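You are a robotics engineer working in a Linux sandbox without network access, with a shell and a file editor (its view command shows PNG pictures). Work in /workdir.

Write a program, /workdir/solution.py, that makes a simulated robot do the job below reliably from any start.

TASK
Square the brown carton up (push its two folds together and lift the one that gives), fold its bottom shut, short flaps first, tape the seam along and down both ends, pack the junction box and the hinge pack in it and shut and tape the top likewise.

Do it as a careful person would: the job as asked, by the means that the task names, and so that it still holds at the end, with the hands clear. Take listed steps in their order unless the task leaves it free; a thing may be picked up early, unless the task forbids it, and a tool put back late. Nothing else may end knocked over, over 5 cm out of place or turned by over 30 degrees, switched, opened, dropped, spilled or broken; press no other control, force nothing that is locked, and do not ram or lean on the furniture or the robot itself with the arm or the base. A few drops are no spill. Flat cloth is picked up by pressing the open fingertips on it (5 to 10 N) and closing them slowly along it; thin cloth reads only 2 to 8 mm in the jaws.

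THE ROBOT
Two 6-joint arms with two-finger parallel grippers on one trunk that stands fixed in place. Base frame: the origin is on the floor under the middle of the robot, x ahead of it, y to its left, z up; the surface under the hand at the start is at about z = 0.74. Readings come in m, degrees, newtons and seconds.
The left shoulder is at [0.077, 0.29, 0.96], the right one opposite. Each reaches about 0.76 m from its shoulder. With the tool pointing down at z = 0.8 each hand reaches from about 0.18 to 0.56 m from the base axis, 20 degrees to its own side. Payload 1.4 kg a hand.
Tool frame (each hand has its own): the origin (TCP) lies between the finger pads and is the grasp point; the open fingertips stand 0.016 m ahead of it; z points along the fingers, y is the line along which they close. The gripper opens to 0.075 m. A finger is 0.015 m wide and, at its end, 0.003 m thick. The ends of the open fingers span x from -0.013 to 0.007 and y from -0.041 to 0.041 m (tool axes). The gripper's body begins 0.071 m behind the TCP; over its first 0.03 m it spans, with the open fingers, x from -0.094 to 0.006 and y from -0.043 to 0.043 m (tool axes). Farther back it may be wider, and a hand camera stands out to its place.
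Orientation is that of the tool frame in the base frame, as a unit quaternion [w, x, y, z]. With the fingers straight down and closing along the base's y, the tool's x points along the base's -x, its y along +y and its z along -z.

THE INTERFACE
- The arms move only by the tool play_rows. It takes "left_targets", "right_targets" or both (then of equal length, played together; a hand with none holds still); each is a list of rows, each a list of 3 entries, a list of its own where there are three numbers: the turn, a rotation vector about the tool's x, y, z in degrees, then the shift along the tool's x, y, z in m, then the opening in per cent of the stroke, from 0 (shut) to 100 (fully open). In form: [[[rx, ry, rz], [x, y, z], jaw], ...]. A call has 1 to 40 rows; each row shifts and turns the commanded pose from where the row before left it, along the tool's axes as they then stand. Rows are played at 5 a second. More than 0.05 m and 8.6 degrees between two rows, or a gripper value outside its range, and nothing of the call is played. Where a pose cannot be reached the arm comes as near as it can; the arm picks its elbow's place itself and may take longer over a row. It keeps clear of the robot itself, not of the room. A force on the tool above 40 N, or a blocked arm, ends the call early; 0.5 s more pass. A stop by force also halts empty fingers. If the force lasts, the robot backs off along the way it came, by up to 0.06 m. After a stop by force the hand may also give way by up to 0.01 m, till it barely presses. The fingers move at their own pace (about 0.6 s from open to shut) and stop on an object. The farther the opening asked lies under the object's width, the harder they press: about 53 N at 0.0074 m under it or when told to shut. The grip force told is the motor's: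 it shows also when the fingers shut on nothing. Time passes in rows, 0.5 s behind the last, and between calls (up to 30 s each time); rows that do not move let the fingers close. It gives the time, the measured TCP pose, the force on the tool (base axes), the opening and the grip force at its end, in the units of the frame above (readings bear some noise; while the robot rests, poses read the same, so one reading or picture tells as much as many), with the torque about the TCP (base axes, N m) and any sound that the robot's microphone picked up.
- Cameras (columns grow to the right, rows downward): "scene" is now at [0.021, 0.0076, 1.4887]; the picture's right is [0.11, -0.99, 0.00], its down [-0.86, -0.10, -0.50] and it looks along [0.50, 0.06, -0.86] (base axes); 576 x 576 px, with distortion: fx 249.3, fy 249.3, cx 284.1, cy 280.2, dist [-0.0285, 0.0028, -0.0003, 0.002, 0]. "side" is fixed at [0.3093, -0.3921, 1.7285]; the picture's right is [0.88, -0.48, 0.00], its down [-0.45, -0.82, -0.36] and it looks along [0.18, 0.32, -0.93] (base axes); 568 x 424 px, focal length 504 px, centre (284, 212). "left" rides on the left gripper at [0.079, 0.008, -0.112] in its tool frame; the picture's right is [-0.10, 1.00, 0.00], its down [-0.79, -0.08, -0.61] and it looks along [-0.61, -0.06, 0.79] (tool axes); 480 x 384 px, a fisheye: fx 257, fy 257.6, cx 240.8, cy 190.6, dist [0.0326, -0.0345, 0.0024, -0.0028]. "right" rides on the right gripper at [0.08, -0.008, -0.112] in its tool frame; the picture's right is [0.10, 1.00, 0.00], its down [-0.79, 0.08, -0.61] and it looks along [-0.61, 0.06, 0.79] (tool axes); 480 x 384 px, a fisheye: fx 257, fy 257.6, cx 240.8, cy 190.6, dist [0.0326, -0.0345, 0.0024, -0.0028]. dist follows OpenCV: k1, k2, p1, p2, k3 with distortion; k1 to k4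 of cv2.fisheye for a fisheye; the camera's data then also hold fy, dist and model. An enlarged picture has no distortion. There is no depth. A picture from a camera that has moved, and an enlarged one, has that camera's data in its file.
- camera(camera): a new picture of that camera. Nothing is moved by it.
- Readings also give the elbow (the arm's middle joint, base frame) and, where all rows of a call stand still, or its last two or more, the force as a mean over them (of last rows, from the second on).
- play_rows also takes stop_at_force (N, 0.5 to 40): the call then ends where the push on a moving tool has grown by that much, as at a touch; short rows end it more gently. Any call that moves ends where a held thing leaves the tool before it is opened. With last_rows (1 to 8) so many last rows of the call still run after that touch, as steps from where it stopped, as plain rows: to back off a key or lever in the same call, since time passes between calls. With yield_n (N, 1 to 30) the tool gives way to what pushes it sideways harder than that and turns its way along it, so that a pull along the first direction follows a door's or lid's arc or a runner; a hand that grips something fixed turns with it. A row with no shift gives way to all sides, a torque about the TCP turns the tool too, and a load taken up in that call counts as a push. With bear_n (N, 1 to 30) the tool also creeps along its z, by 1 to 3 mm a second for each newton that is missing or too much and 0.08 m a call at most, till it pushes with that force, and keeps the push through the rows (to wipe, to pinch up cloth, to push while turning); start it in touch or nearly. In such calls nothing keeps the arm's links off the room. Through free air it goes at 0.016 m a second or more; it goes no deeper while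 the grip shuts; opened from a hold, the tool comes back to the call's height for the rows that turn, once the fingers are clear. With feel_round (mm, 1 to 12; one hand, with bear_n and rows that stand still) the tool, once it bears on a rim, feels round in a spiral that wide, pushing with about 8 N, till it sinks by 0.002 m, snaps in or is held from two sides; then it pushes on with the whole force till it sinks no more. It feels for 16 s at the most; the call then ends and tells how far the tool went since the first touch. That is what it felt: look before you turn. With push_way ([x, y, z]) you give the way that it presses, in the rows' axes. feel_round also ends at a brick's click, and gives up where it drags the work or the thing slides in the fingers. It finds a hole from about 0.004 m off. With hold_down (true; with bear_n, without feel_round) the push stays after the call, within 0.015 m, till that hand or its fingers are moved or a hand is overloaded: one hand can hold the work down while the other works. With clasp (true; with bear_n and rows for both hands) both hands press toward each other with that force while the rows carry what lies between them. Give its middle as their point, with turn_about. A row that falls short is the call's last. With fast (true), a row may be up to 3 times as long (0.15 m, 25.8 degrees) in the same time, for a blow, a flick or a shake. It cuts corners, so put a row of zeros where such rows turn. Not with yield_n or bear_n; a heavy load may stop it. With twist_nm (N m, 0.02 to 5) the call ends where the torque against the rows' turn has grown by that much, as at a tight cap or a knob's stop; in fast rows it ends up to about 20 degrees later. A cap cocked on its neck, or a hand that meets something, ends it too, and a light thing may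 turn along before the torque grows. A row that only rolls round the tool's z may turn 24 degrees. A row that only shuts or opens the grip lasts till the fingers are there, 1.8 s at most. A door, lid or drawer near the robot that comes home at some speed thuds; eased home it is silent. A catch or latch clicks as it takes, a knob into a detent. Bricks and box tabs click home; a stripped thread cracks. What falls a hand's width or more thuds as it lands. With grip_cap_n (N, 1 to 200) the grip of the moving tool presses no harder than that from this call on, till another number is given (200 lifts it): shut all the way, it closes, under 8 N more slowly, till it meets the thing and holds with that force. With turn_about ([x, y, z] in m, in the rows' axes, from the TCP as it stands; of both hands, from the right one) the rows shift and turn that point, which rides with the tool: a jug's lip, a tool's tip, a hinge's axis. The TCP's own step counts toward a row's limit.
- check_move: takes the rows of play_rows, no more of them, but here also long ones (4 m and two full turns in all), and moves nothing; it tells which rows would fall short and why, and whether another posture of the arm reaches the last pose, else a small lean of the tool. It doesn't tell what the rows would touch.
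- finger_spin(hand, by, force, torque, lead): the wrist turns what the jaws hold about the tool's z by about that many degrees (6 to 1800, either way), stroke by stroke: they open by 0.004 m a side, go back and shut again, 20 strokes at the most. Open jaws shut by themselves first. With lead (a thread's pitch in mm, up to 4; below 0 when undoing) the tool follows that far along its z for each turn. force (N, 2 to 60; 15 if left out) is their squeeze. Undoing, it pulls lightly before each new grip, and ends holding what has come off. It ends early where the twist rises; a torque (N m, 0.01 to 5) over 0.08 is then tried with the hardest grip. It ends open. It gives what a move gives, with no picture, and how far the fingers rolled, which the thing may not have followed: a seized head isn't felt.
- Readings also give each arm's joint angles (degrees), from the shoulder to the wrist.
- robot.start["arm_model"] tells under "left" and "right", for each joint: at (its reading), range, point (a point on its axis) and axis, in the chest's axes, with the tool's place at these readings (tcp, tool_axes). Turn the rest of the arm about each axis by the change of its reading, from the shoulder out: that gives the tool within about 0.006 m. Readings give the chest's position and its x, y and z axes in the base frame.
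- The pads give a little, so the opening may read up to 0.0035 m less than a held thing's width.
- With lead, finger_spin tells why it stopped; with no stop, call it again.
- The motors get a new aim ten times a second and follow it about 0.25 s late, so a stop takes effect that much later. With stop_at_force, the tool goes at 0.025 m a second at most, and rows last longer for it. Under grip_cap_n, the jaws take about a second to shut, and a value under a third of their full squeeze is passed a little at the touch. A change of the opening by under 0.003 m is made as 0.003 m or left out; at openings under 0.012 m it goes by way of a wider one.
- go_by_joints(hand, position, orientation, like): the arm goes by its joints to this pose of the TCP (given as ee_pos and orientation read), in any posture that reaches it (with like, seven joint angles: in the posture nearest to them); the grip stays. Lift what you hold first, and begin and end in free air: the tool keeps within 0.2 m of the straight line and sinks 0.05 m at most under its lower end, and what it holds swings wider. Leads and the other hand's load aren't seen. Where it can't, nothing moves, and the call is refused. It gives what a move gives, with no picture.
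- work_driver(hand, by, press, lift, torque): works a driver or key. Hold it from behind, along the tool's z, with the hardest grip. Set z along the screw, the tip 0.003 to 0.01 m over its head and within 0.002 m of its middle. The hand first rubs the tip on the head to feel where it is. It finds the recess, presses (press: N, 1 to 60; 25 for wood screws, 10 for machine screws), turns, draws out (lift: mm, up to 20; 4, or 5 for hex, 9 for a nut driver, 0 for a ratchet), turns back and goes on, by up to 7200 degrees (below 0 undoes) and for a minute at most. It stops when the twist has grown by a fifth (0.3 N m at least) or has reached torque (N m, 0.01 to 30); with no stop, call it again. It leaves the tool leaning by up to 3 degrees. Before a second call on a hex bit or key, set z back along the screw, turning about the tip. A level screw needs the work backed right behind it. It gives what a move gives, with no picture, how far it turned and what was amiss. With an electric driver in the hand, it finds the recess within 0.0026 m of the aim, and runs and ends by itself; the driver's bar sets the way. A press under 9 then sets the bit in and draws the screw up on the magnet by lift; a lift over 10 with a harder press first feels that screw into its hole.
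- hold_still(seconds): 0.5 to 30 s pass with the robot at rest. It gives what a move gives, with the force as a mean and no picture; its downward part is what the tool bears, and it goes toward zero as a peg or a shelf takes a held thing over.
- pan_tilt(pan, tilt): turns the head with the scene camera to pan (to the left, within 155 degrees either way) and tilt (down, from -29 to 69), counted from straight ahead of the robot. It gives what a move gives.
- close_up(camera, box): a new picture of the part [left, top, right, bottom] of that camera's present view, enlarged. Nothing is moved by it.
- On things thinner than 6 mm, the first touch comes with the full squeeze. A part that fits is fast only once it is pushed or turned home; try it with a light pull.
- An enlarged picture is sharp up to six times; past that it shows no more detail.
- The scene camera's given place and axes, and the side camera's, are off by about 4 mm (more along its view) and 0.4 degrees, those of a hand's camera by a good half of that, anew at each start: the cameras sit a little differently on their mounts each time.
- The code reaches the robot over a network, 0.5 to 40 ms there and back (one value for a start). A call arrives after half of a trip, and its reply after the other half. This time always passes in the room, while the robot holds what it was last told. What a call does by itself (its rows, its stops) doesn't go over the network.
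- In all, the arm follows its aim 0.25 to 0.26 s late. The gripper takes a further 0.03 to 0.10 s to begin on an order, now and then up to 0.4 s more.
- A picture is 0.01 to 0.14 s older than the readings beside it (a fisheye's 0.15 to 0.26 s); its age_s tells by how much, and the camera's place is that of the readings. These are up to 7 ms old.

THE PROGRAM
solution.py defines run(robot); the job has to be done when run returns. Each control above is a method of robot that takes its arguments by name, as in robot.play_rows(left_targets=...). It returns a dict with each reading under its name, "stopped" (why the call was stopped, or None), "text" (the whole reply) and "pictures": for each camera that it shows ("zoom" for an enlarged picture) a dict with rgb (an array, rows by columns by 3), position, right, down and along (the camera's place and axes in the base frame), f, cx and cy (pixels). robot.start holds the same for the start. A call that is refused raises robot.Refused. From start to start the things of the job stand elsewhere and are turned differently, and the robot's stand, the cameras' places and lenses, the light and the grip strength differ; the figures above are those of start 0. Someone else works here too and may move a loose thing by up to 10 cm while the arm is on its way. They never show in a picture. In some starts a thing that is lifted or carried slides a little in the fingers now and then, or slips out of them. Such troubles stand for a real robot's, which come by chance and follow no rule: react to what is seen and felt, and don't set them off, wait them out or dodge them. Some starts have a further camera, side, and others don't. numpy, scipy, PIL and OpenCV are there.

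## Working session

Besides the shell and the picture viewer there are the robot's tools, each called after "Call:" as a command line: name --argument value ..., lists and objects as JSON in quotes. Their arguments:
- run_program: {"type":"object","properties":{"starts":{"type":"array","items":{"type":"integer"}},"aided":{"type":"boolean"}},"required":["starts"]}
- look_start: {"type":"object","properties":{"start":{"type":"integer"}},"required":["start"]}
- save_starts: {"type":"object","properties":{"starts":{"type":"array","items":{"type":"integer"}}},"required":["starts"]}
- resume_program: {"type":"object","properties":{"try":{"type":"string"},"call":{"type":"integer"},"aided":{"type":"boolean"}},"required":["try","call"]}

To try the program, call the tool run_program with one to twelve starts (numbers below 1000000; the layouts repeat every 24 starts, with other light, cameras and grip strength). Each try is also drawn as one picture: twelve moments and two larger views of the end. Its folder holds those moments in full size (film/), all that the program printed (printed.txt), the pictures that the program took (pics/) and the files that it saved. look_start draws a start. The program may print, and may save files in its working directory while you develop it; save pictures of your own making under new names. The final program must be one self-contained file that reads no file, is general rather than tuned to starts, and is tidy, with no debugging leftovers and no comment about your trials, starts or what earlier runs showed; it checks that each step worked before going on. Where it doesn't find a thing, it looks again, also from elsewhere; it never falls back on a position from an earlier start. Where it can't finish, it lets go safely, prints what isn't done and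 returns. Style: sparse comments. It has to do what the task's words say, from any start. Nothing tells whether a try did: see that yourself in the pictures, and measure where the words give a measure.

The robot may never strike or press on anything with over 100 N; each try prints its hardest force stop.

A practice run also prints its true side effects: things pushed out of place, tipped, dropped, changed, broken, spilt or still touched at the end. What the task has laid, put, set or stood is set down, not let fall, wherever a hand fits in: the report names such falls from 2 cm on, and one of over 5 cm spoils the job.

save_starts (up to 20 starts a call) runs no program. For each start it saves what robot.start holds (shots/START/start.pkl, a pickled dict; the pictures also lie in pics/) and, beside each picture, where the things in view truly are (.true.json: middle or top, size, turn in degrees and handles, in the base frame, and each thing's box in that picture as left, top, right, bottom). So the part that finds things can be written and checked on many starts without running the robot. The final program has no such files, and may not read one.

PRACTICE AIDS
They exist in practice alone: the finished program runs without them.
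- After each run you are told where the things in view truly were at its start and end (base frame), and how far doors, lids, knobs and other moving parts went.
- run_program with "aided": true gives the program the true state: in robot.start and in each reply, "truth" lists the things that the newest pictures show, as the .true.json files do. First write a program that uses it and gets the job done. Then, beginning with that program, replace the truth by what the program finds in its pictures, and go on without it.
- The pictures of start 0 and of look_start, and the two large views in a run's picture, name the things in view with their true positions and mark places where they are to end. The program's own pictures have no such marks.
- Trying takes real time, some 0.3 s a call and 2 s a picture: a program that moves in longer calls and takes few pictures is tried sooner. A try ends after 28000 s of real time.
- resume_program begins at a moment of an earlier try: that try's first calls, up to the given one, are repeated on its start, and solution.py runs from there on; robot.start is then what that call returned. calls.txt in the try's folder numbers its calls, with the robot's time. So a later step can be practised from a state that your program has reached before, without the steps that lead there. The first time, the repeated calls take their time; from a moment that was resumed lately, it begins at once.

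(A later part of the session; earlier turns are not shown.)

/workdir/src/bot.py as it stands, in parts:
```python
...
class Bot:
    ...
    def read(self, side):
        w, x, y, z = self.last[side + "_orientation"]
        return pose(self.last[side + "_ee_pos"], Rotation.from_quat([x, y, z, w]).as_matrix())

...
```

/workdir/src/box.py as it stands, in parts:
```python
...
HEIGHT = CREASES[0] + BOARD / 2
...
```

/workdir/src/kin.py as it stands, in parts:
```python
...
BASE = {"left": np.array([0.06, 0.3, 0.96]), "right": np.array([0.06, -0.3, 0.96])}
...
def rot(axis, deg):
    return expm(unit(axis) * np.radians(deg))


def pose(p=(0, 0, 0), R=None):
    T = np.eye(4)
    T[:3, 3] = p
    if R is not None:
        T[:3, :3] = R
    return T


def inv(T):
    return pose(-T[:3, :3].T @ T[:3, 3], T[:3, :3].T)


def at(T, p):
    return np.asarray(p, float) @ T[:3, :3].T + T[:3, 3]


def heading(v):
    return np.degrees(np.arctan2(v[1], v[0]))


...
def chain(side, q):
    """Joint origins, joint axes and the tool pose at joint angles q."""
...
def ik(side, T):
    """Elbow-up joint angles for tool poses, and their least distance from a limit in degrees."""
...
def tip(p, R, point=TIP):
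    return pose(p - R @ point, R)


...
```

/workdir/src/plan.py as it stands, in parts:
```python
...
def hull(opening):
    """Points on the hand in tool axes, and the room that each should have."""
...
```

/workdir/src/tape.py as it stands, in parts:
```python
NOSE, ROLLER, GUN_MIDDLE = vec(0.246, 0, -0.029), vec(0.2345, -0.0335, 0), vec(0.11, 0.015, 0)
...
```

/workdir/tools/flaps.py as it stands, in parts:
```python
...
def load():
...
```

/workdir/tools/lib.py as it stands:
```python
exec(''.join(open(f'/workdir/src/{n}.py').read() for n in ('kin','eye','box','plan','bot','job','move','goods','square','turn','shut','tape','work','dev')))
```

```bash
cd /workdir; cat src/kin.py src/plan.py src/shut.py
```

```text
import re
from contextlib import contextmanager, suppress

import numpy as np
import cv2
from scipy.spatial.transform import Rotation
from scipy.optimize import least_squares, minimize

X, Y, Z = np.eye(3)
BASE = {"left": np.array([0.06, 0.3, 0.96]), "right": np.array([0.06, -0.3, 0.96])}
UPPER, FORE, FORE_BEND, WRIST = 0.264, np.hypot(0.245, 0.06), np.arctan2(0.06, 0.245), 0.074
REACH = UPPER + FORE - 0.006
TCP = np.array([0.044, 0.0, 0.1663])
LOW = np.radians([-148, -88, -64, -88, -88, -118])
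HIGH = np.radians([148, 118, 85, 88, 88, 118])
SLIP = {side: np.zeros(6) for side in BASE}
AMID = np.array([0.4, 0, 0.1])
FLANGE = np.array([[0.0, 0, 1], [0, 1, 0], [-1, 0, 0]])


def vec(*a):
    return np.array(a, float)


def unit(v):
    v = np.asarray(v, float)
    return v / np.linalg.norm(v)


def expm(w):
    return cv2.Rodrigues(np.asarray(w, float))[0]


def logm(R):
    return Rotation.from_matrix(R).as_rotvec()


def rot(axis, deg):
    return expm(unit(axis) * np.radians(deg))


def pose(p=(0, 0, 0), R=None):
    T = np.eye(4)
    T[:3, 3] = p
    if R is not None:
        T[:3, :3] = R
    return T


def inv(T):
    return pose(-T[:3, :3].T @ T[:3, 3], T[:3, :3].T)


def at(T, p):
    return np.asarray(p, float) @ T[:3, :3].T + T[:3, 3]


def heading(v):
    return np.degrees(np.arctan2(v[1], v[0]))


def shifted(T, d):
    return pose(T[:3, 3] + d, T[:3, :3])


def blend(A, B, t):
    R = A[:3, :3] @ expm(t * logm(A[:3, :3].T @ B[:3, :3]))
    return pose(A[:3, 3] + t * (B[:3, 3] - A[:3, 3]), R)


def frame(z, y):
    z = unit(z)
    x = unit(np.cross(y, z))
    return np.column_stack([x, np.cross(z, x), z])


def wrap(deg, period=360):
    return (deg + period / 2) % period - period / 2


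def chain(side, q):
    """Joint origins, joint axes and the tool pose at joint angles q."""
    R = expm(Z * q[0])
    p = BASE[side]
    points, axes = [p], [Z]
    for step, axis, angle in (((0.02, 0, 0), Y, q[1]), ((0, 0, UPPER), Y, q[2]), ((0.245, 0, 0.06), Y, q[3]),
                              ((WRIST, 0, 0), -Z, q[4]), ((0, 0, 0), X, q[5])):
        p = p + R @ step
        points.append(p)
        axes.append(R @ axis)
        R = R @ expm(axis * angle)
    R = R @ FLANGE
    return np.array(points), np.array(axes), pose(p + R @ TCP, R)


def fk(side, q):
    return chain(side, q)[2]


def ik(side, T):
    """Elbow-up joint angles for tool poses, and their least distance from a limit in degrees."""
    w = T[..., :3, 3] - T[..., :3, :3] @ TCP - BASE[side]
    yaw = np.arctan2(w[..., 1], w[..., 0])
    R, c, s = T[..., :3, :3] @ FLANGE.T, np.cos(yaw)[..., None], np.sin(yaw)[..., None]
    ahead, aside = c * R[..., 0, :] + s * R[..., 1, :], c * R[..., 1, :] - s * R[..., 0, :]
    pitch = (np.arctan2(-R[..., 2, 0], ahead[..., 0]) + np.pi / 2) % (2 * np.pi) - np.pi / 2
    swing = -np.arcsin(np.clip(aside[..., 0], -1, 1))
    roll = np.arctan2(-aside[..., 2], aside[..., 1])
    r = np.hypot(w[..., 0], w[..., 1]) - 0.02 - WRIST * np.cos(pitch)
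    h = w[..., 2] + WRIST * np.sin(pitch)
    d = np.hypot(r, h)
    elbow = np.arccos(np.clip((np.minimum(d, REACH) ** 2 - UPPER ** 2 - FORE ** 2) / (2 * UPPER * FORE), -1, 1))
    q2 = np.arctan2(r, h) - np.arctan2(FORE * np.sin(elbow), UPPER + FORE * np.cos(elbow))
    q3 = elbow + FORE_BEND - np.pi / 2
    q = np.stack([yaw, q2, q3, pitch - q2 - q3, swing, roll], -1)
    off_trunk = np.maximum(BASE[side][0] + (r + 0.02) * np.cos(yaw) - 0.2, h - 0.02)
    return q, np.minimum(np.degrees(np.minimum(q - SLIP[side] - LOW, HIGH + SLIP[side] - q)).min(-1), np.minimum(REACH - d, off_trunk) * 500)


STIFF = vec(75, 75, 75, 9, 9, 9)
TIP = vec(0, 0, 0.016)


def tip(p, R, point=TIP):
    return pose(p - R @ point, R)


def levers(side, q, point):
    points, axes, T = chain(side, q)
    return np.cross(axes, at(T, point) - points)


def pressing(side, T, force, point=TIP):
    """The command that makes the soft joints exert `force` at a tool point while the tool stays at T."""
    q = ik(side, T)[0]
    return fk(side, q + levers(side, q, point) @ force / STIFF)


def droop(q):
    return vec(0, 0, 0, 0.018 * np.cos(q[1:4].sum()), 0, 0)


def down(yaw=0, lean=0, toward=None):
    """The tool pointing down, its camera toward the robot at yaw 0, then leaned toward a heading."""
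    return rot(rot(Z, yaw if toward is None else toward) @ Y, -lean) @ rot(Z, yaw) @ frame(-Z, Y)


def arc(radius, deg):
    return radius * np.cos(np.radians(deg)), radius * np.sin(np.radians(deg))
LIMB = 0.04
CUBE = np.array([(x, y, z) for x in (-1, 1) for y in (-1, 1) for z in (-1, 1)])
ATTITUDES = np.array([down(yaw, lean, toward) for lean in range(0, 95, 10)
                      for toward in np.linspace(-180, 180, 1 + round(30 * np.sin(np.radians(lean))), endpoint=False)
                      for yaw in range(-180, 180, 15)])


def hull(opening):
    """Points on the hand in tool axes, and the room that each should have."""
    points = []
    for s in (-1, 1):
        for d in (0.012, 0.027, 0.042, 0.058, 0.074):
            points += [(x, s * (opening / 2 + 0.003 + 0.31 * d), 0.016 - d) for x in np.linspace(0.006, -0.004 - 1.23 * d, 2 + int(d / 0.018))]
        points += [(x, s * y, z) for x in (-0.094, -0.06, -0.027, 0.006) for y in (0.015, 0.043) for z in (-0.073, -0.097)]
        points += [(x, s * 0.018, z) for x in (0.035, 0.068, 0.1) for z in (-0.107, -0.137)]
    points += [(x - 0.044, y, z) for x, y in zip(*arc(0.034, np.arange(0, 360, 60))) for z in (-0.13, -0.165, -0.195)]
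    points = np.array(points)
    return points, np.minimum(0.22 * np.hypot(points[:, 0], points[:, 2] - 0.016), 0.02)


def carried(T, points):
    return points @ np.swapaxes(T[..., :3, :3], -1, -2) + T[..., None, :3, 3]


def distance(points, solids):
    least = np.full(points.shape[:-1], np.inf)
    for P, half in solids:
        d = abs(at(inv(P), points)) - half
        least = np.minimum(least, np.linalg.norm(np.maximum(d, 0), axis=-1) + np.minimum(d.max(-1), 0))
    return least


def room(T, solids, opening=0.0):
    """The hand's clearance at poses T; 1 is ample, 0 is a touch."""
    points, need = hull(opening)
    return (distance(carried(T, points), solids) / need).min(-1)


def forearm(side, T):
    """The middles of balls of radius LIMB that fill the forearm and the wrist."""
    q = ik(side, T)[0]
    out = np.stack([np.cos(q[..., 0]), np.sin(q[..., 0]), 0 * q[..., 0]], -1)
    way = lambda pitch: out * np.cos(pitch)[..., None] - Z * np.sin(pitch)[..., None]
    elbow = BASE[side] + 0.02 * out + UPPER * way(q[..., 1] - np.pi / 2)
    fore, pitch = FORE * way(q[..., 1] + q[..., 2] - FORE_BEND), q[..., 1:4].sum(-1)
    wrist = elbow + fore + WRIST * way(pitch)
    return np.stack([elbow + t * fore for t in (0.4, 0.6, 0.8, 1)] + [wrist, wrist + 0.045 * way(pitch - np.pi / 2)], -2)


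def ease(side, T, solids, opening=0.0):
    score = ik(side, T)[1] / 18
    fine = score > 0
    score[fine] = np.min([score[fine], room(T[fine], solids, opening), (distance(forearm(side, T[fine]), solids).min(-1) - LIMB) / 0.02], 0)
    return score


def clearance(side, T, solids, opening, cargo):
    points = np.r_[hull(opening)[0], [TIP + Y * opening / 2, TIP - Y * opening / 2], cargo]
    return np.minimum(distance(carried(T, points), solids).min(-1), distance(forearm(side, T), solids).min(-1) - LIMB)


def tips(p, R, point=TIP):
    T = np.tile(np.eye(4), (len(R), 1, 1))
    T[:, :3, :3], T[:, :3, 3] = R, p - R @ point
    return T


def touch(p, normal, R):
    """The pose in which the shut fingertips touch a face at p."""
    return tip(p + normal * (abs(normal @ R) @ (0.006, 0.003, 0)), R)


def attitude(side, stations, opening=0.0, like=None, among=ATTITUDES):
    """The one attitude of the tool that best serves all (tip place, solids) stations."""
    score = np.full(len(among), 1.0)
    for p, _ in stations:
        score = np.minimum(score, ik(side, tips(p, among))[1] / 18)
    for p, solids in stations:
        fine = score > min(0.3, score.max() - 0.01)
        score[fine] = np.minimum(score[fine], room(tips(p, among[fine]), solids, opening))
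        score[~fine] -= 9
    best = np.argmax(score + (0 if like is None else 0.1 * np.einsum("nij,ij->n", among, like)))
    return among[best], score[best]


def reaching(side, R, *points):
    """The attitude R, leaned outward no more than it takes to reach the points."""
    axis = np.cross(points[0] - BASE[side], Z)
    return max((rot(axis, lean) @ R for lean in range(0, 40, 4)), key=lambda R: min(10, *(ik(side, tip(p, R))[1] for p in points)))


def body(T):
    return [(T @ pose((-0.044, 0, -0.12)), vec(0.05, 0.045, 0.07)), (T @ pose((-0.035, 0, -0.035)), vec(0.045, 0.06, 0.03))]


def limbs(side, T, opening):
    """Clouds of points whose hulls hold the arm and the hand."""
    points, balls = hull(opening)[0], forearm(side, T)
    x, y, z = points.T
    hand = [at(T, points[part]) for part in ((z > -0.08) & (y > 0), (z > -0.08) & (y < 0), (z < -0.06) & (x < 0.01), (z < -0.1) & (x > -0.02))]
    elbow = 3 * balls[0] - 2 * balls[1]
    return [(np.array(part)[:, None] + CUBE * pad).reshape(-1, 3)
            for parts, pad in ((hand, 0.008), (([BASE[side], elbow], [elbow, balls[3]], balls[3:]), LIMB)) for part in parts]




ENDS = dict(left=7, right=5)
ROLLED = 63


def rim(K, angle, i):
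    """The middle of the crease of the standing carton's upper flap i; x points inward and z up."""
    W = K @ boards(angle, ())[i % 4][0]
    return pose(at(W, Y * CREASES[i % 2]), rot(Z, heading(W[:3, 2])))


def astride(flip, lean, tilt):
    """The tool in the axes of a rim, closing across it."""
    return rot(Y, -lean) @ down(flip * 90, tilt)


class Closer(Turner):
    """Shuts the upper end of the standing carton."""

    holding = None

    def fold(self, K, angle, flaps, top=100):
        """Folds both short flaps in, each with the pad of an open finger."""
        bot, start = self.bot, min(flaps[5], flaps[7])

        def hand(s, tilt, a, gap=0.002, force=0.0):
            E = rim(K, angle, ENDS[s])
            R = E[:3, :3] @ astride(SIGN[s], np.interp(a, (0, 60), (25, 35)), tilt)
            point = vec(0.006 * np.clip(tilt / 20, 0, 1), SIGN[s] * 0.019, 0.016)
            T = tip(at(E, rot(Y, a) @ (-gap, -SIGN[s] * 0.022, 0.051)), R, point)
            return pressing(s, T, E[:3, :3] @ rot(Y, max(a - 10, 0)) @ X * force, point) if force else T, point

        def felt(s):
            x, _, z = at(inv(rim(K, angle, ENDS[s])) @ bot.hand(s), hand(s, tilts[s], 0)[1])
            return vec(z - 0.002, x)

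        options = np.arange(0, 45, 4)
        tilts = {s: options[np.argmax(np.min([ease(s, np.array([hand(s, tilt, a)[0] for tilt in options]), self.around(K, angle, bent(flaps, {5: a, 7: a}), but=i), 0.038)
                                              for a in np.linspace(start, top, 4)], 0))] for s, i in ENDS.items()}; print("fold", tilts)
        ready = {s: hand(s, tilts[s], flaps[i], 0.013)[0] for s, i in ENDS.items()}
        self.travel(self.around(K, angle, flaps), dict.fromkeys(SIDES, 85), **{s: shifted(T, Z * 0.05) for s, T in ready.items()})
        bot.play(**{s: bot.line(s, T, speed=0.06) for s, T in ready.items()})
        bot.play(**{s: bot.line(s, hand(s, tilts[s], start, force=1)[0], speed=0.03) for s in SIDES}, jaws=dict.fromkeys(SIDES, 51)); st("touch", *SIDES)
        now, force = start, 2.5
        for _ in range(14):
            aim = min(now + 14, top)
            bot.play(**{s: [blend(bot.cmd[s], hand(s, tilts[s], aim, force=force)[0], t) for t in (0.5, 1)] for s in SIDES})
            now = heading(felt("left") + felt("right")); st(f"fold {now:.0f} {force:.1f}", *SIDES)
            force = np.clip(force + np.clip((aim - now - 3) / 5, -1, 2), 1, 8)
            if now > top - 6:
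                break
        self.robot.hold_still(seconds=3)
        bot.play(**{s: [hand(s, tilts[s], top - 25 * t, force=force * max(0, 0.6 - t))[0] for t in np.linspace(0.2, 1, 5)] for s in SIDES})
        bot.play(**{s: bot.line(s, shifted(bot.cmd[s], Z * 0.075), speed=0.07) for s in SIDES}); st("released", *SIDES)

    def nip(self, K, angle, flaps):
        """Squeezes the right short flap toward its wall so that it stays down."""
        bot, E = self.bot, rim(K, angle, 5)
        options = [(lean, tilt, aside) for lean in (10, 15, 20) for tilt in range(-16, 33, 4) for aside in (0, 0.012, 0.024, 0.036)]
        hand = lambda lean, tilt, aside, inside, h, wide: tip(at(E, (inside, aside, h)), E[:3, :3] @ astride(-1, lean, tilt), vec(0, wide / 2, 0.016))
        way = (0.036, 0.055, 0.056), (0.036, -0.042, 0.056), (0.028, -0.042, 0.029)
        solids = self.around(K, angle, bent(flaps, {5: 180, 7: 95}))
        score = np.min([ease("right", np.array([hand(*o, *w) for o in options]), solids, w[2] + 0.012) for w in way], 0); print("nip", score.max().round(2), options[score.argmax()])
        over, deep, shut = (hand(*options[score.argmax()], *w) for w in way)
        self.travel(self.around(K, angle, flaps), dict(right=75), right=over)
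        bot.go("right", pressing("right", deep, -Z * 2), speed=0.04, rest=1); st("deep", *SIDES)
        if bot.force("right")[2] > 12:
            raise Stopped("the hand does not get astride the wall")
        bot.settle(right=deep)
        bot.go("right", shifted(bot.cmd["right"], (shut - deep)[:3, 3]), jaw=39, rest=25, grip_cap_n=200); st("nipped", *SIDES)
        bot.go("right", deep, over, jaw=75, speed=0.05); st("free", *SIDES)

    def pinch(self, K, angle, flaps, i):
        """Pinches a long flap at its right corner; gives the hand's way between two angles of the flap."""
        bot, E, flip = self.bot, rim(K, angle, i), i - 5
        hand = lambda lead, tilt, a: E @ pose(rot(Y, a) @ (0, -0.086 * flip, 0.057), astride(flip, -max(a, lead), tilt))
        options = [(lead, tilt) for lead in (-12, 0, 12, 24) for tilt in range(0, 100, 5)]
        score = np.min([ease("right", np.array([hand(*o, a) for o in options]) @ pose(-Z * back), self.around(K, angle, bent(flaps, {i: a}), but=i), wide)
                        for a, back, wide in ((flaps[i], 0.05, 0.04), (flaps[i], 0, 0.04), (30, 0.05, 0.02), (45, 0, 0), (ROLLED, 0, 0))], 0)
        score = np.minimum(score, 1) - [abs(lead) / 150 + abs(tilt - 65) / 500 for lead, tilt in options]; print("roll", score.max().round(2), options[score.argmax()])
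        way = lambda a: hand(*options[score.argmax()], a)
        self.travel(self.around(K, angle, flaps), dict(right=53), right=way(flaps[i]) @ pose(-Z * 0.05))
        bot.go("right", way(flaps[i]), speed=0.06)
        bot.grip("right", 0, grip_cap_n=45); st("pinch", *SIDES)
        return lambda a, b, down: [pressing("right", way(a + t * (b - a)), -Z * np.interp(t, (0, 1), down), ORIGIN) for t in np.linspace(0, 1, 2 + int(abs(b - a) / 5))]

    def lid_hold(self, K, h, aside=0.0, u=-0.068):
        return tip(at(K, (u, HEIGHT + h, aside)), down(heading(K[:3, 0]) + 22, np.interp(np.linalg.norm(K[:2, 3] - BASE["left"][:2]), (0.52, 0.56), (50, 60))), vec(0.006, 0, 0.016))

    def straddle(self, K, angle, flaps):
        aside = FLAP / 2 * (np.sin(np.radians(flaps[4])) - np.sin(np.radians(flaps[6])))
        self.travel(self.around(K, angle, flaps), dict(left=100), left=self.lid_hold(K, 0.08, aside)); st("over", "left")
        self.bot.go("left", self.lid_hold(K, 0.045, aside), self.lid_hold(K, 0.035), speed=0.04); st("astride", "left")

    def press(self, K):
        """Presses both long flaps flat with the left hand and keeps it there."""
        self.bot.go("left", pressing("left", self.lid_hold(K, 0.015), -Z * 6), speed=0.04, jaw=75); st("on", "left")
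        self.bot.go("left", pressing("left", self.lid_hold(K, 0), -Z * 16), speed=0.05, jaw=55, rest=1); st("on", "left")

    def shut(self, spot):
        """Folds the short flaps and then the long ones, each time going on from what is seen; ends with the left hand on the lid."""
        for _ in tries(14, "the flaps do not stay shut"):
            self.see_flaps()
            if self.pressed():
                return
            leaning = self.bot.force("left")[2] > 10 and not self.holding
            if not (leaning or self.holding):
                self.turn_to(spot, -107, 1.6)
            K, angle, flaps = self.carton
            (far, right, near, left), after = flaps[4:], {}
            with self.guarded():
                if leaning:
                    self.lift_off()
                    after = {4: min(far, 50), 6: min(near, 50)}
                elif max(far, near) < 22 and min(left, right) < 45:
                    self.fold(K, angle, flaps)
                    after = {5: 55, 7: 55}
                elif far < 22:
                    self.hold_down(-0.025)
                    (self.nip if right < 80 else self.roll_far)(K, angle, flaps)
                    after = {5: 90, 7: 102} if right < 80 else {4: 32}
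                else:
                    if near < 22:
                        self.hold_down(0.005)
                    (self.roll_near if near < 42 else self.straddle)(K, angle, flaps)
                    self.press(self.carton[0])
                    after = dict.fromkeys(range(4, 8), 90)
            self.carton = *self.carton[:2], bent(flaps, after)

    def recover(self):
        self.holding = None
        super().recover()

    def hold_down(self, aside):
        """Holds the left short flap down with the left fingertips, so far beyond its middle."""
        bot, (K, angle, flaps) = self.bot, self.carton
        F = rim(K, angle, 7)
        if not self.holding:
            stations = [(at(F, (0.034, v, h)), self.around(K, angle, bent(flaps, {4: far, 5: 90, 6: near}), but=7))
                        for v, h, far, near in ((-0.025, 0.004, 40, 0), (-0.025, 0.004, 64, 0), (0.005, 0.004, 31, 40), (0.005, 0.07, 31, 40))]
            self.holding = attitude("left", stations, like=down(heading(F[:3, 0]) + 22, 50))[0], None; print("hold", self.holding[0][:, 2].round(1), self.holding[0][:, 0].round(1))
        L, before = self.holding
        hold = lambda v, h: touch(at(F, (0.034, v, h)), Z, L)
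        if before == aside:
            return
        if before is None:
            self.travel(self.around(K, angle, flaps), dict(left=0), left=hold(aside, 0.07))
        else:
            bot.go("left", hold(before, 0.016), speed=0.04)
        over = hold(aside, 0.016 + 0.034 / np.tan(np.radians(np.clip(flaps[7], 45, 90))))
        bot.go("left", over, speed=0.05, rest=1)
        fix = (over - bot.hand("left"))[:3, 3] * (1, 1, 0)
        bot.go("left", shifted(hold(aside, 0), fix), pressing("left", shifted(hold(aside, -0.005), fix), -Z * 3), speed=0.04); st("held", "left")
        self.holding = L, aside

    def let_go(self):
        self.bot.grip("right", 25)
        self.bot.go("right", self.bot.cmd["right"] @ pose(-Z * 0.055)); st("free", *SIDES)

    def roll_far(self, K, angle, flaps):
        way = self.pinch(K, angle, flaps, 4)
        self.bot.play(right=way(flaps[4], ROLLED, (0, 2.5)), rest=20); st("rolled", *SIDES)
        self.bot.play(right=way(ROLLED, 32, (2.5, 0)))
        self.let_go()

    def roll_near(self, K, angle, flaps):
        """Rolls the near flap in and keeps it there till the left hand has caught both long flaps."""
        bot, way = self.bot, self.pinch(K, angle, flaps, 6)
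        bot.play(right=way(flaps[6], 42, (0, 3.5))); st("rolled", *SIDES)
        if self.holding:
            bot.go("left", shifted(bot.hand("left") @ pose(-Z * 0.035), Z * 0.055), speed=0.06); st("out", *SIDES)
            self.holding = None
        bot.play(right=way(42, ROLLED, (3.5, 4))); st("rolled", *SIDES)
        self.straddle(*self.see((K, angle, bent(flaps, {6: ROLLED}))))
        bot.play(right=way(ROLLED, 45, (4, 0))); st("back", *SIDES)
        self.let_go()

    def pressed(self):
        """Whether the left hand rests on the flat lid."""
        K, _, flaps = self.carton
        u, h, aside = at(inv(K) @ self.bot.hand("left"), TIP)
        return min(flaps[4], flaps[6]) > 75 and abs(h - HEIGHT) < 0.012 and abs(aside) < 0.017 and abs(u) < 0.095

    def lift_off(self):
        self.bot.go("left", self.bot.hand("left"), shifted(self.bot.hand("left"), Z * 0.08)); st("off")
        self.rest()
```

```bash
cd /workdir; grep -n "stopped\|HALT\|recover\|spot" runs/121_start69/out.txt | cut -c1-260; python3 - <<E
import pickle,numpy as np,glob
for f in sorted(glob.glob('runs/121_start*/log.pkl'))+sorted(glob.glob('runs/120_start*/log.pkl')):
    L=pickle.load(open(f,'rb'))
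    for s in ('left','right'):
        a=np.array([e['r'][s+'_joint angles'] for e in L])
        print(f[5:16],s,a.max(0).round(),a.min(0).round())
    for e in L:
        for k,v in e['r'].items():
            if 'out of reach' in k: print(e['n'],k,v[:300], e['r']['right_joint angles'])
E
```

```text
2:spot [ 0.39   -0.03    0.7415] [ 0.425  -0.04    0.7415]
183:!! stopped stopped in row 4 (left hand): the held thing left the tool; the commanded pose is now the 
184:!! recover stopped in row 4 (left hand): 
248:(9 12 -9 | 7 -13 5)<11,-18>(7 12 -10 | 4 -4 5)*rip <-1,1>(-12 11 0 | -1 -3 -5)<1,1>(-13 12 -2 | -1 -5 -5)*rip <1,1>(1 11 0 | -2 -2 -3)<-0,1>(13 12 1 | -1 -3 -1)*rip <-0,-0>(26 11 3 | -1 -3 2)*rip <-1,-0>(41 10 4 | -1 -4 1)*rip <-0,-1>(59 10 -1 | 3 -6 0)*ri
249:!! recover row 1 (row 1: the arm would me
250:*snap right hand out of reach, approached as far as the arm can: row 4 (row 4: joint 4 at its end (1 is at the shoulder); short by 0.008 m and 0.0 degrees) !! stopped row 4 (row 4: joint 4 at its end (1 is at the shoulder); short by 0.008 m and 0.0 degrees
254:HALT the tape gun is not to be seen
121_start55 left [ 54.  83.   0. 147.  73. 133.  98.] [-51. -14.   0.  31. -60.  18. -93.]
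121_start55 right [ 36.  76.   0. 150.  88. 101. 117.] [ -74.  -16.    0.   30.  -72.    7. -114.]
121_start61 left [ 53.  73.   0. 156.  76. 128.  96.] [-50. -13.   0.  41. -65.  21. -99.]
121_start61 right [ 44.  81.   0. 162.  88. 119.  68.] [ -74.  -45.    0.   43.  -85.    9. -111.]
121_start62 left [ 54.  67.   0. 147.  87. 128. 104.] [ -50.  -13.    0.   40.  -54.   16. -107.]
121_start62 right [ 39.  64.   0. 160.  87. 116.  85.] [ -76.  -33.    0.   50.  -78.    9. -116.]
121_start63 left [ 53.  71.   0. 157.  73. 130.  82.] [ -51.  -14.    0.   37.  -68.   22. -105.]
121_start63 right [ 44.  69.   0. 159.  83. 119.  54.] [ -75.  -23.    0.   40.  -86.    8. -113.]
121_start64 left [ 49.  82.   0. 147.  73. 126.  89.] [-52. -13.   0.  34. -62.  21. -95.]
121_start64 right [ 34.  72.   0. 155.  87.  97.  62.] [ -75.  -23.    0.   34.  -79.    4. -114.]
121_start65 left [ 53.  78.   0. 153.  72. 130.  95.] [-52. -14.   0.  46. -72.  19. -91.]
121_start65 right [ 43.  76.   0. 164.  87. 120.  71.] [ -74.  -47.    0.   43.  -84.    7. -114.]
121_start67 left [ 53.  74.   0. 152.  77. 128.  82.] [ -51.  -12.    0.   30.  -64.   21. -100.]
121_start67 right [ 45.  68.   0. 159.  84. 118.  71.] [ -75.  -42.    0.   42.  -86.    9. -112.]
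121_start68 left [ 54.  68.   0. 157.  84. 129.  97.] [ -51.  -14.    0.   47.  -68.   20. -109.]
121_start68 right [ 42.  70.   0. 158.  87. 120.  94.] [ -73.  -37.    0.   45.  -84.   10. -104.]
121_start69 left [ 56.  63.   0. 159.  87. 127.  83.] [ -51.  -12.    0.   36.  -63.   14. -114.]
121_start69 right [ 62.  50.   0. 165.  87. 132.  76.] [ -74.  -50.    0.   61.  -70.   10. -112.]
514 right hand out of reach, approached as far as the arm can row 1 (row 1: the arm would meet the robot's body; short by 0.012 m and 5.0 degrees) [-37.9, -41.0, 0.0, 157.7, 24.2, 37.9, 21.2]
518 right hand out of reach, approached as far as the arm can row 4 (row 4: joint 4 at its end (1 is at the shoulder); short by 0.008 m and 0.0 degrees) [-48.3, -24.6, 0.0, 106.7, 84.2, 25.5, -1.2]
121_start70 left [ 53.  71.   0. 148.  78. 142.  87.] [-50. -11.   0.  36. -62.  24. -85.]
121_start70 right [ 38.  68.   0. 165.  89. 106.  56.] [ -74.  -23.    0.   31.  -68.    9. -113.]
121_start71 left [ 57.  70.   0. 151.  85. 128.  87.] [ -51.  -15.    0.   36.  -68.   19. -111.]
121_start71 right [ 43.  80.   0. 159.  87. 120.  76.] [ -74.  -36.    0.   32.  -82.   10. -110.]
120_start26 left [ 36.  37.   0. 146.  74.  98.  82.] [-51. -12.   0.  78. -33.  57. -85.]
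120_start26 right [ 24.  40.   0. 146.  77.  96.  42.] [ -73.  -16.    0.   73.  -30.   46. -100.]
120_start28 left [ 36.  36.   0. 147.  71.  98.  82.] [-50. -12.   0.  78. -33.  57. -85.]
120_start28 right [ 24.  40.   0. 146.  75.  96.  42.] [ -72.  -16.    0.   73.  -30.   46. -100.]
120_start29 left [ 36.  37.   0. 147.  77.  98.  82.] [-50. -10.   0.  78. -33.  57. -85.]
120_start29 right [ 24.  40.   0. 145.  77.  96.  42.] [ -73.  -16.    0.   74.  -30.   46. -100.]
120_start37 left [ 35.  37.   0. 147.  74.  98.  82.] [-50. -11.   0.  78. -33.  57. -85.]
120_start37 right [ 24.  40.   0. 145.  76.  96.  42.] [ -73.  -16.    0.   74.  -30.   46. -100.]
120_start38 left [ 36.  37.   0. 147.  72.  98.  82.] [-50. -11.   0.  78. -33.  57. -85.]
120_start38 right [ 24.  39.   0. 145.  74.  96.  42.] [ -73.  -16.    0.   74.  -30.   46. -100.]
120_start39 left [ 36.  37.   0. 147.  72.  98.  82.] [-50. -11.   0.  78. -33.  57. -84.]
120_start39 right [ 24.  40.   0. 145.  72.  96.  42.] [ -74.  -16.    0.   73.  -30.   46. -100.]
120_start41 left [ 36.  37.   0. 147.  72.  98.  82.] [-52. -11.   0.  79. -33.  57. -84.]
120_start41 right [ 24.  40.   0. 145.  73.  96.  42.] [ -74.  -16.    0.   74.  -30.   46. -100.]
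120_start43 left [ 36.  36.   0. 147.  72.  98.  82.] [-51. -11.   0.  80. -33.  57. -85.]
120_start43 right [ 24.  40.   0. 145.  72.  96.  42.] [ -74.  -16.    0.   74.  -30.   46. -100.]
120_start44 left [ 36.  37.   0. 147.  73.  98.  82.] [-50. -11.   0.  79. -33.  57. -85.]
120_start44 right [ 24.  40.   0. 145.  74.  96.  42.] [ -73.  -16.    0.   74.  -30.   46. -100.]
120_start45 left [ 36.  36.   0. 147.  75.  98.  82.] [-50. -11.   0.  79. -33.  57. -85.]
120_start45 right [ 24.  40.   0. 145.  73.  96.  42.] [ -73.  -16.    0.   73.  -30.   46. -100.]
120_start46 left [ 35.  36.   0. 147.  75.  98.  83.] [-50. -11.   0.  79. -33.  57. -85.]
120_start46 right [ 24.  40.   0. 145.  73.  96.  42.] [ -73.  -16.    0.   73.  -30.   46. -100.]
120_start47 left [ 36.  37.   0. 147.  71.  98.  82.] [-52. -11.   0.  78. -33.  57. -85.]
120_start47 right [ 24.  39.   0. 146.  73.  97.  42.] [ -73.  -16.    0.   74.  -31.   46. -100.]
```

```bash
cd /workdir; cat > /tmp/q.py <<E
import pickle,numpy as np,glob
exec(open('src/kin.py').read())
rows=[]
for f in sorted(glob.glob('runs/1[012]*_start*/log.pkl'))+sorted(glob.glob('runs/0[789]*_start*/log.pkl')):
    try: L=pickle.load(open(f,'rb'))
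    except Exception as ex: continue
    for e in L:
        r=e['r']
        for s in ('left','right'):
            if s+'_joint angles' not in r: continue
            w,x,y,z=r[s+'_orientation']
            T=pose(r[s+'_ee_pos'],Rotation.from_quat([x,y,z,w]).as_matrix())
            q=ik(s,T)[0]
            bad=[v for k,v in r.items() if 'out of reach' in k and k.startswith(s) and 'body' in v]
            if bad or (q[1]<np.radians(-36)):
                p=chain(s,q)[0]
                rows.append((p[4][0],f[5:16],e['n'],s,np.degrees(q).round(),p[2].round(3),p[3].round(3),p[4].round(3),T[:3,3].round(3),bad))
rows.sort(key=lambda r:r[0])
for i,r in enumerate(rows):
    if i<14 or r[-1]: print(*r[1:])
E
python3 /tmp/q.py | cut -c1-250 | head -50; sed -n 225,250p runs/121_start69/out.txt | cut -c1-200
```

```text
113_start18 539 right [-37. -53.  45.  53. -45.  33.] [-0.093 -0.183  1.117] [ 0.093 -0.325  1.212] [ 0.135 -0.357  1.161] [ 0.254 -0.279  1.064] []
071_start10 267 right [ 57. -42.  36.  43.  34. 105.] [-0.025 -0.431  1.156] [ 0.104 -0.232  1.24 ] [ 0.136 -0.183  1.196] [ 0.259 -0.1    1.107] []
113_start18 581 right [-38. -53.  45.  52. -44.  33.] [-0.09  -0.184  1.12 ] [ 0.095 -0.327  1.213] [ 0.137 -0.36   1.161] [ 0.256 -0.285  1.062] []
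071_start10 277 right [ 55. -44.  42.  46.  34. 105.] [-0.034 -0.433  1.151] [ 0.107 -0.234  1.216] [ 0.138 -0.191  1.165] [ 0.256 -0.124  1.06 ] []
071_start10 276 right [ 55. -44.  42.  44.  34. 106.] [-0.034 -0.433  1.15 ] [ 0.106 -0.234  1.217] [ 0.138 -0.189  1.167] [ 0.259 -0.118  1.068] []
071_start10 269 right [ 55. -44.  42.  42.  33. 108.] [-0.035 -0.434  1.149] [ 0.105 -0.236  1.22 ] [ 0.138 -0.189  1.173] [ 0.261 -0.111  1.081] []
071_start10 275 right [ 55. -44.  42.  43.  34. 106.] [-0.034 -0.433  1.15 ] [ 0.106 -0.234  1.217] [ 0.138 -0.189  1.168] [ 0.259 -0.116  1.07 ] []
071_start10 270 right [ 55. -44.  42.  41.  33. 107.] [-0.034 -0.433  1.15 ] [ 0.106 -0.235  1.219] [ 0.139 -0.189  1.173] [ 0.262 -0.111  1.08 ] []
071_start10 271 right [ 55. -44.  42.  41.  33. 107.] [-0.035 -0.434  1.15 ] [ 0.106 -0.236  1.219] [ 0.139 -0.189  1.172] [ 0.262 -0.111  1.08 ] []
071_start10 274 right [ 55. -44.  42.  42.  34. 106.] [-0.034 -0.433  1.151] [ 0.106 -0.234  1.218] [ 0.139 -0.188  1.171] [ 0.261 -0.113  1.076] []
071_start10 272 right [ 55. -44.  42.  41.  33. 107.] [-0.035 -0.433  1.15 ] [ 0.106 -0.236  1.219] [ 0.139 -0.189  1.172] [ 0.262 -0.112  1.08 ] []
071_start10 273 right [ 55. -44.  42.  41.  33. 106.] [-0.034 -0.433  1.15 ] [ 0.106 -0.235  1.219] [ 0.139 -0.188  1.172] [ 0.262 -0.112  1.078] []
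072_start10 245 right [ 60. -41.  44.  29.  37. 101.] [-0.017 -0.431  1.16 ] [ 0.108 -0.217  1.207] [ 0.14  -0.163  1.167] [ 0.267 -0.078  1.089] []
071_start10 278 right [ 54. -40.  29.  46.  33. 109.] [-0.028 -0.423  1.161] [ 0.105 -0.237  1.268] [ 0.14  -0.188  1.225] [ 0.267 -0.105  1.144] []
121_start69 514 right [-38. -41.  68.  24. -52.  21.] [-0.061 -0.206  1.159] [ 0.133 -0.357  1.103] [ 0.17  -0.386  1.045] [ 0.276 -0.29   0.95 ] ["row 1 (row 1: the arm would meet the robot's body; short by 0.012 m and 5.0 degrees)"]
096_start0/ 194 left [-74.  84. -53.  26. -57.  36.] [0.138 0.029 0.99 ] [ 0.205 -0.204  0.919] [ 0.216 -0.243  0.857] [ 0.366 -0.209  0.78 ] ["row 18 (row 18: the arm would meet the robot's body; short by 0.006 m and 1.0 degrees)"]
102_start18 78 left [-64.  32.  25.  13.   0.   2.] [0.132 0.156 1.184] [ 0.213 -0.007  1.009] [ 0.224 -0.029  0.939] [ 0.23  -0.041  0.768] ["row 6 (row 6: the arm would meet the robot's body; short by 0.008 m and 1.0 degrees)"]
102_start18 72 left [-63.  33.  25.  16.  -1.   1.] [0.133 0.154 1.182] [ 0.214 -0.009  1.008] [ 0.224 -0.028  0.938] [ 0.23  -0.032  0.766] ["row 5 (row 5: the arm would meet the robot's body; short by 0.023 m and 4.0 degrees)"]
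445 held f90,90,90,90,32,89,-14,101 L-69,37,-10 F0,-1,4 o0
roll 0.34 (0, 70)
448 pinch K382,-22,794 ypr-108,0,90 a89 f90,90,90,90,32,89,-2,102 L-70,36,-13 F0,-1,5 o0 R71,93,70 F-1,-2,1 o3
449 rolled K387,-21,793 ypr-105,0,90 a89 f90,90,90,90,32,89,40,102 L-68,36,-11 F-1,-1,4 o0 R71,79,34 F-3,0,5 o3
450 out f90,90,90,90,31,89,40,86 L-101,103,-10 F1,0,-2 o0 R71,80,34 F-3,2,6 o3
451 rolled f90,90,90,90,31,89,62,87 L-101,103,-9 F0,-1,-2 o0 R70,64,22 F-3,2,6 o3
[452] see [ 0.392 -0.02 ] -105 err [ 5 2 -4] [0 0 1] a 89/89 f [30 90 63 90]/[31 89 62 87]
453 over L-65,123,-15 F0,1,1 o75
454 astride f90,90,90,90,37,89,62,87 L-65,87,-14 F4,-2,0 o75
455 back f90,90,90,90,38,89,45,87 L-66,90,-11 F3,0,2 o75 R69,77,32 F4,0,-1 o3
457 free L-66,90,-11 F3,1,1 o75 R124,88,17 F-3,3,1 o19
458 on f90,90,90,90,59,89,68,88 L-68,68,-14 F-1,-1,10 o55
459 on f90,90,90,90,90,90,90,90 L-73,41,1 F-1,0,20 o41
[460] see [ 0.392 -0.022] -106 err [ 6 1 -5] [0 0 0] a 88/89 f [90 90 90 90]/[90 90 90 90]
taped 0.0
flaps [90. 90. 90. 90.]
astray [ 6. -1.]
gun 41.0
466 handle R467,-44,-102 F0,0,1 o22
swung 0.97
472 lifted K 387 -23 -106 roller 548 -25 -370 hat 64 89 49 F 0 0 -6 
473 beside K 387 -23 -106 roller 180 -62 -13 hat 68 37 89 F 0 -1 -4 
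474 over K 387 -23 -106 roller -1 38 -8 hat 69 36 88 F -1 -1 -4 
(9 12 -9 | 7 -13 5)<11,-18>(7 12 -10 | 4 -4 5)*rip <-1,1>(-12 11 0 | -1 -3 -5)<1,1>(-13 12 -2 | -1 -5 -5)*rip <1,1>(1 11 0 | -2 -2 -3)<-0,1>(13 12 1 | -1 -3 -1)*rip <-0,-0>(26 11 3 | -1 -3 2)*rip <-1,
!! recover row 1 (row 1: the arm would me
*snap right hand out of reach, approached as far as the arm can: row 4 (row 4: joint 4 at its end (1 is at the shoulder); short by 0.008 m and 0.0 degrees) !! stopped row 4 (row 4: joint 4 at its end 
```

```bash
cd /workdir; cat > /tmp/q.py <<E
import pickle,numpy as np,glob
exec(open('src/kin.py').read()); exec(open('src/plan.py').read())
rows=[]
for f in sorted(glob.glob('runs/1[012]*_start*/log.pkl')):
    try: L=pickle.load(open(f,'rb'))
    except Exception as ex: continue
    for e in L:
        r=e['r']
        for s in ('right',):
            if s+'_joint angles' not in r: continue
            w,x,y,z=r[s+'_orientation']
            T=pose(r[s+'_ee_pos'],Rotation.from_quat([x,y,z,w]).as_matrix())
            P=at(T,hull(0.02)[0]); d=np.linalg.norm(P-BASE[s],axis=1)
            bad=[v[:20] for k,v in r.items() if 'out of reach' in k and k.startswith(s) and 'body' in v]
            if bad or d.min()<0.12:
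                rows.append((d.min().round(3),f[5:16],e['n'],s,np.degrees(ik(s,T)[0]).round(),P[d.argmin()].round(3),T[:3,3].round(3),e['job']['carton'][0][:2,3].round(3),bad))
rows.sort(key=lambda r:r[0])
seen={}
for i,r in enumerate(rows):
    seen[r[1]]=seen.get(r[1],0)+1
    if seen[r[1]]<4 or r[-1]: print(*r)
E
python3 /tmp/q.py | cut -c1-250 | head -30
```

```text
0.05 121_start69 512 right [-38. -42.  66.  27. -52.  20.] [ 0.104 -0.28   0.971] [ 0.274 -0.289  0.956] [ 0.392 -0.022] []
0.051 121_start69 513 right [-38. -42.  68.  24. -52.  22.] [ 0.106 -0.278  0.965] [ 0.276 -0.289  0.952] [ 0.392 -0.022] []
0.051 121_start69 514 right [-38. -41.  68.  24. -52.  21.] [ 0.106 -0.279  0.964] [ 0.276 -0.29   0.95 ] [ 0.392 -0.022] ['row 1 (row 1: the ar']
0.062 121_start65 597 right [-48. -34.  69.  16. -51.  22.] [ 0.121 -0.298  0.951] [ 0.285 -0.341  0.935] [ 0.459 -0.038] []
0.066 121_start65 555 right [-50. -29.  65.  17. -54.  18.] [ 0.124 -0.315  0.953] [ 0.29  -0.353  0.942] [ 0.459 -0.038] []
0.072 113_start18 580 right [-26. -65.  77.  26. -35.  43.] [ 0.125 -0.277  0.98 ] [ 0.261 -0.265  0.938] [ 0.4   -0.009] []
0.072 119_start11 551 right [-47. -30.  67.  12. -53.  27.] [ 0.132 -0.3    0.96 ] [ 0.296 -0.342  0.941] [ 0.476 -0.038] []
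0.074 113_start18 579 right [-26. -64.  76.  26. -36.  43.] [ 0.113 -0.249  0.972] [ 0.263 -0.264  0.941] [ 0.4   -0.009] []
0.074 121_start61 589 right [-44. -34.  68.  15. -48.  30.] [ 0.132 -0.286  0.967] [ 0.294 -0.335  0.941] [ 0.481 -0.039] []
0.076 113_start18 578 right [-26. -64.  74.  28. -36.  43.] [ 0.113 -0.249  0.982] [ 0.263 -0.264  0.951] [ 0.4   -0.009] []
0.076 121_start67 539 right [-47. -32.  64.  15. -52.  24.] [ 0.135 -0.309  0.969] [ 0.301 -0.349  0.962] [ 0.477 -0.038] []
0.079 121_start61 547 right [-45. -29.  66.  13. -49.  29.] [ 0.139 -0.298  0.964] [ 0.301 -0.344  0.938] [ 0.481 -0.039] []
0.081 119_start10 489 right [-42. -28.  64.  15. -51.  27.] [ 0.141 -0.3    0.971] [ 0.307 -0.332  0.95 ] [ 0.463 -0.023] []
0.081 121_start71 582 right [-46. -30.  64.  13. -51.  28.] [ 0.141 -0.305  0.969] [ 0.305 -0.348  0.955] [ 0.477 -0.037] []
0.082 121_start65 314 right [-47. -22.  62.  14. -53.  17.] [ 0.137 -0.327  0.951] [ 0.304 -0.356  0.936] [ 0.454 -0.041] []
0.084 119_start10 447 right [-43. -25.  62.  16. -52.  24.] [ 0.142 -0.309  0.971] [ 0.309 -0.338  0.95 ] [ 0.463 -0.023] []
0.087 121_start67 581 right [-43. -32.  66.   9. -48.  29.] [ 0.147 -0.302  0.964] [ 0.312 -0.346  0.957] [ 0.477 -0.038] []
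0.088 119_start2/ 537 right [-46. -19.  60.  16. -56.  15.] [ 0.142 -0.333  0.955] [ 0.311 -0.351  0.94 ] [ 0.455 -0.032] []
0.088 121_start71 493 right [-44. -21.  59.  17. -56.  20.] [ 0.144 -0.324  0.969] [ 0.313 -0.344  0.951] [ 0.44  -0.014] []
0.09 119_start4/ 561 right [-43. -28.  61.  16. -48.  29.] [ 0.147 -0.303  0.981] [ 0.31  -0.346  0.956] [ 0.476 -0.036] []
0.09 121_start61 505 right [-44. -20.  59.  17. -53.  21.] [ 0.147 -0.322  0.968] [ 0.313 -0.348  0.943] [ 0.462 -0.028] []
0.092 119_start9/ 493 right [-41. -19.  59.  15. -53.  20.] [ 0.149 -0.322  0.96 ] [ 0.318 -0.336  0.939] [ 0.449 -0.017] []
0.093 119_start12 555 right [-43. -24.  64.   7. -50.  24.] [ 0.151 -0.317  0.95 ] [ 0.318 -0.351  0.939] [ 0.483 -0.037] []
0.093 121_start68 557 right [-44. -26.  63.  12. -49.  32.] [ 0.151 -0.301  0.975] [ 0.313 -0.347  0.947] [ 0.477 -0.037] []
0.095 121_start68 599 right [-42. -27.  64.  11. -47.  34.] [ 0.154 -0.296  0.975] [ 0.315 -0.345  0.947] [ 0.477 -0.037] []
0.097 119_start10 302 right [-41. -21.  59.  14. -51.  26.] [ 0.155 -0.315  0.973] [ 0.322 -0.342  0.949] [ 0.478 -0.038] []
0.099 119_start11 593 right [-41. -26.  67.   3. -47.  35.] [ 0.159 -0.296  0.958] [ 0.321 -0.344  0.937] [ 0.476 -0.038] []
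0.099 119_start2/ 579 right [-41. -19.  60.  10. -52.  22.] [ 0.156 -0.323  0.957] [ 0.325 -0.344  0.942] [ 0.455 -0.032] []
0.099 121_start71 624 right [-40. -28.  66.   5. -46.  35.] [ 0.159 -0.295  0.964] [ 0.322 -0.344  0.946] [ 0.477 -0.037] []
0.102 119_start9/ 230 right [-43. -15.  58.  13. -53.  20.] [ 0.157 -0.332  0.959] [ 0.324 -0.354  0.936] [ 0.472 -0.048] []
```

```bash
cd /workdir; cat tools/off.py | head -40; cat tools/mk.py; cat > /tmp/q.py <<E
import pickle,numpy as np,glob
for n in 'kin eye box plan bot job move goods square turn shut tape'.split(): exec(open(f'src/{n}.py').read())
L=pickle.load(open('runs/121_start69/log.pkl','rb'))
e=[e for e in L if e['n']==512][0]; j=e['job']; K=j['carton'][0]; H=j['H']
print(H.round(2), heading(K[:3,0]))
for off in (-5,0,5,10):
  for pitch in (35,40):
    R = rot(Z, heading(-K[:3,0]) + off) @ rot(Y, pitch) @ rot(X, 90)
    out=[]
    for u,h in ((0.116,-0.02),(0.116,-0.055),(0.135,-0.05),(0.165,-0.06)):
        T=tip(at(K, (u, HEIGHT + h, 0)), R, ROLLER) @ inv(H)
        P=at(T,hull(0.02)[0]); d=np.linalg.norm(P-BASE['right'],axis=1)
        out+=[(d.min().round(3),ik('right',T)[1].round())]
    print(off,pitch,out,T[:3,3].round(3), hull(0.02)[0][d.argmin()])
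E
python3 /tmp/q.py | sed 's/np.float64//g'; sed -n 248p runs/121_start69/out.txt; ls -a . | head -40
```

```text
exec(open('/workdir/tools/lib.py').read())
import glob
class Fake:
    Refused=Exception
    def __init__(s,r): s.start=r
def offline(prefix,n):
    global RESUME
    log=pickle.load(open(sorted(glob.glob(f'/workdir/runs/{prefix}*'))[0]+'/log.pkl','rb'))
    RESUME=[l for l in log if l['n']<=n][-1]
    b,j=begin(Fake(dict(RESUME['r'],pictures={})))
    b.fresh=set(RESUME['fresh'])
    return b,j
def logof(prefix):
    return pickle.load(open(sorted(glob.glob(f'/workdir/runs/{prefix}*'))[0]+'/log.pkl','rb'))
def truths(n):
    T={}
    for f in glob.glob(f'/workdir/shots/{n}/pics/*.true.json'):
        d=json.load(open(f))
        for t in (d if isinstance(d,list) else d.get('things',[])): T[t['name']]=t
    return T
#!/usr/bin/env python3
"""mk.py exp.py [run_dir call]...: builds solution.py for an experiment"""
import sys,pickle,glob
src=''.join(open(f'/workdir/src/{n}.py').read() for n in ('kin','eye','box','plan','bot','job','move','goods','square','turn','shut','tape','work','dev'))
E=[]
for p,n in zip(sys.argv[2::2],sys.argv[3::2]):
    log=pickle.load(open(sorted(glob.glob(f'/workdir/runs/{p}*'))[0]+'/log.pkl','rb'))
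    e=[l for l in log if l['n']<=int(n)][-1]
    nxt=[l for l in log if l['n']>int(n)]
    E.append(dict(e,n=int(n),r=list(e['r']['left_ee_pos'])+list(e['r']['right_ee_pos'])))
if E: src+='\nRESUMES=pickle.loads(%r)\n'%pickle.dumps(E)
open('/workdir/solution.py','w').write(src+open(sys.argv[1]).read()+'\nrun=quiet(run)\n')
[[ 0.6   0.   -0.8   0.01]
 [ 0.    1.    0.    0.  ]
 [ 0.8   0.    0.6   0.02]
 [ 0.    0.    0.    1.  ]] -105.58873935411096
-5 35 [((0.074), (28.0)), ((0.061), (21.0)), ((0.059), (25.0)), ((0.065), (27.0))] [ 0.277 -0.355  0.948] [ 0.1   -0.018 -0.137]
-5 40 [((0.093), (31.0)), ((0.074), (24.0)), ((0.069), (27.0)), ((0.065), (30.0))] [ 0.283 -0.34   0.964] [ 0.1   -0.018 -0.137]
0 35 [((0.089), (31.0)), ((0.078), (26.0)), ((0.081), (28.0)), ((0.088), (26.0))] [ 0.293 -0.36   0.948] [ 0.1    0.018 -0.137]
0 40 [((0.102), (36.0)), ((0.085), (28.0)), ((0.084), (32.0)), ((0.086), (32.0))] [ 0.297 -0.345  0.964] [ 0.1   -0.018 -0.137]
5 35 [((0.108), (29.0)), ((0.1), (29.0)), ((0.104), (27.0)), ((0.11), (26.0))] [ 0.309 -0.364  0.948] [ 0.1    0.018 -0.137]
5 40 [((0.116), (36.0)), ((0.102), (34.0)), ((0.104), (34.0)), ((0.109), (31.0))] [ 0.311 -0.349  0.964] [ 0.1   -0.018 -0.137]
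10 35 [((0.131), (28.0)), ((0.124), (28.0)), ((0.127), (26.0)), ((0.133), (25.0))] [ 0.325 -0.367  0.948] [ 0.1    0.018 -0.137]
10 40 [((0.134), (34.0)), ((0.122), (34.0)), ((0.126), (32.0)), ((0.129), (30.0))] [ 0.326 -0.351  0.964] [ 0.1    0.018 -0.137]
(9 12 -9 | 7 -13 5)<11,-18>(7 12 -10 | 4 -4 5)*rip <-1,1>(-12 11 0 | -1 -3 -5)<1,1>(-13 12 -2 | -1 -5 -5)*rip <1,1>(1 11 0 | -2 -2 -3)<-0,1>(13 12 1 | -1 -3 -1)*rip <-0,-0>(26 11 3 | -1 -3 2)*rip <-1,-0>(41 10 4 | -1 -4 1)*rip <-0,-1>(59 10 -1 | 3 -6 0)*rip <-1,-2>(71 11 -2 | 1 -6 -1)*rip <-0,-1>(84 11 -3 | 1 -6 -3)(99 11 -4 | 3 -6 -5)(98 21 -4 | 3 5 -5)(125 9 6 | 0 -5 3)(124 -23 10 | -2 0 9)(119 -19 2 | -3 3 2)(119 -19 -1 | 0 3 -1)(119 -22 -1 | -1 2 -2)(118 -22 -1 | -1 3 -2)*rip (118 -23 4 | -2 2 1)(119 -22 3 | -3 -1 3)*rip (118 -15 3 | -3 -1 4)(117 -14 4 | -3 -2 4)*rip (118 -21 -1 | -4 1 0)(119 -31 -2 | -4 2 -2)*rip (117 -41 -1 | -4 2 -2)*snap, rip (117 -50 0 | -4 1 0)(118 -54 -4 | -5 5 -5)right hand out of reach, approached as far as the arm can: row 1 (row 1: the arm would meet the robot's body; short by 0.012 m and 5.0 degrees) *rip !! stopped row 1 (row 1: the arm would meet the robot's body; short by 0.012 m and 5.0 degrees)
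.
..
exp
pics
runs
shots
solution.py
src
src_bak_102
start0
tools
v
```

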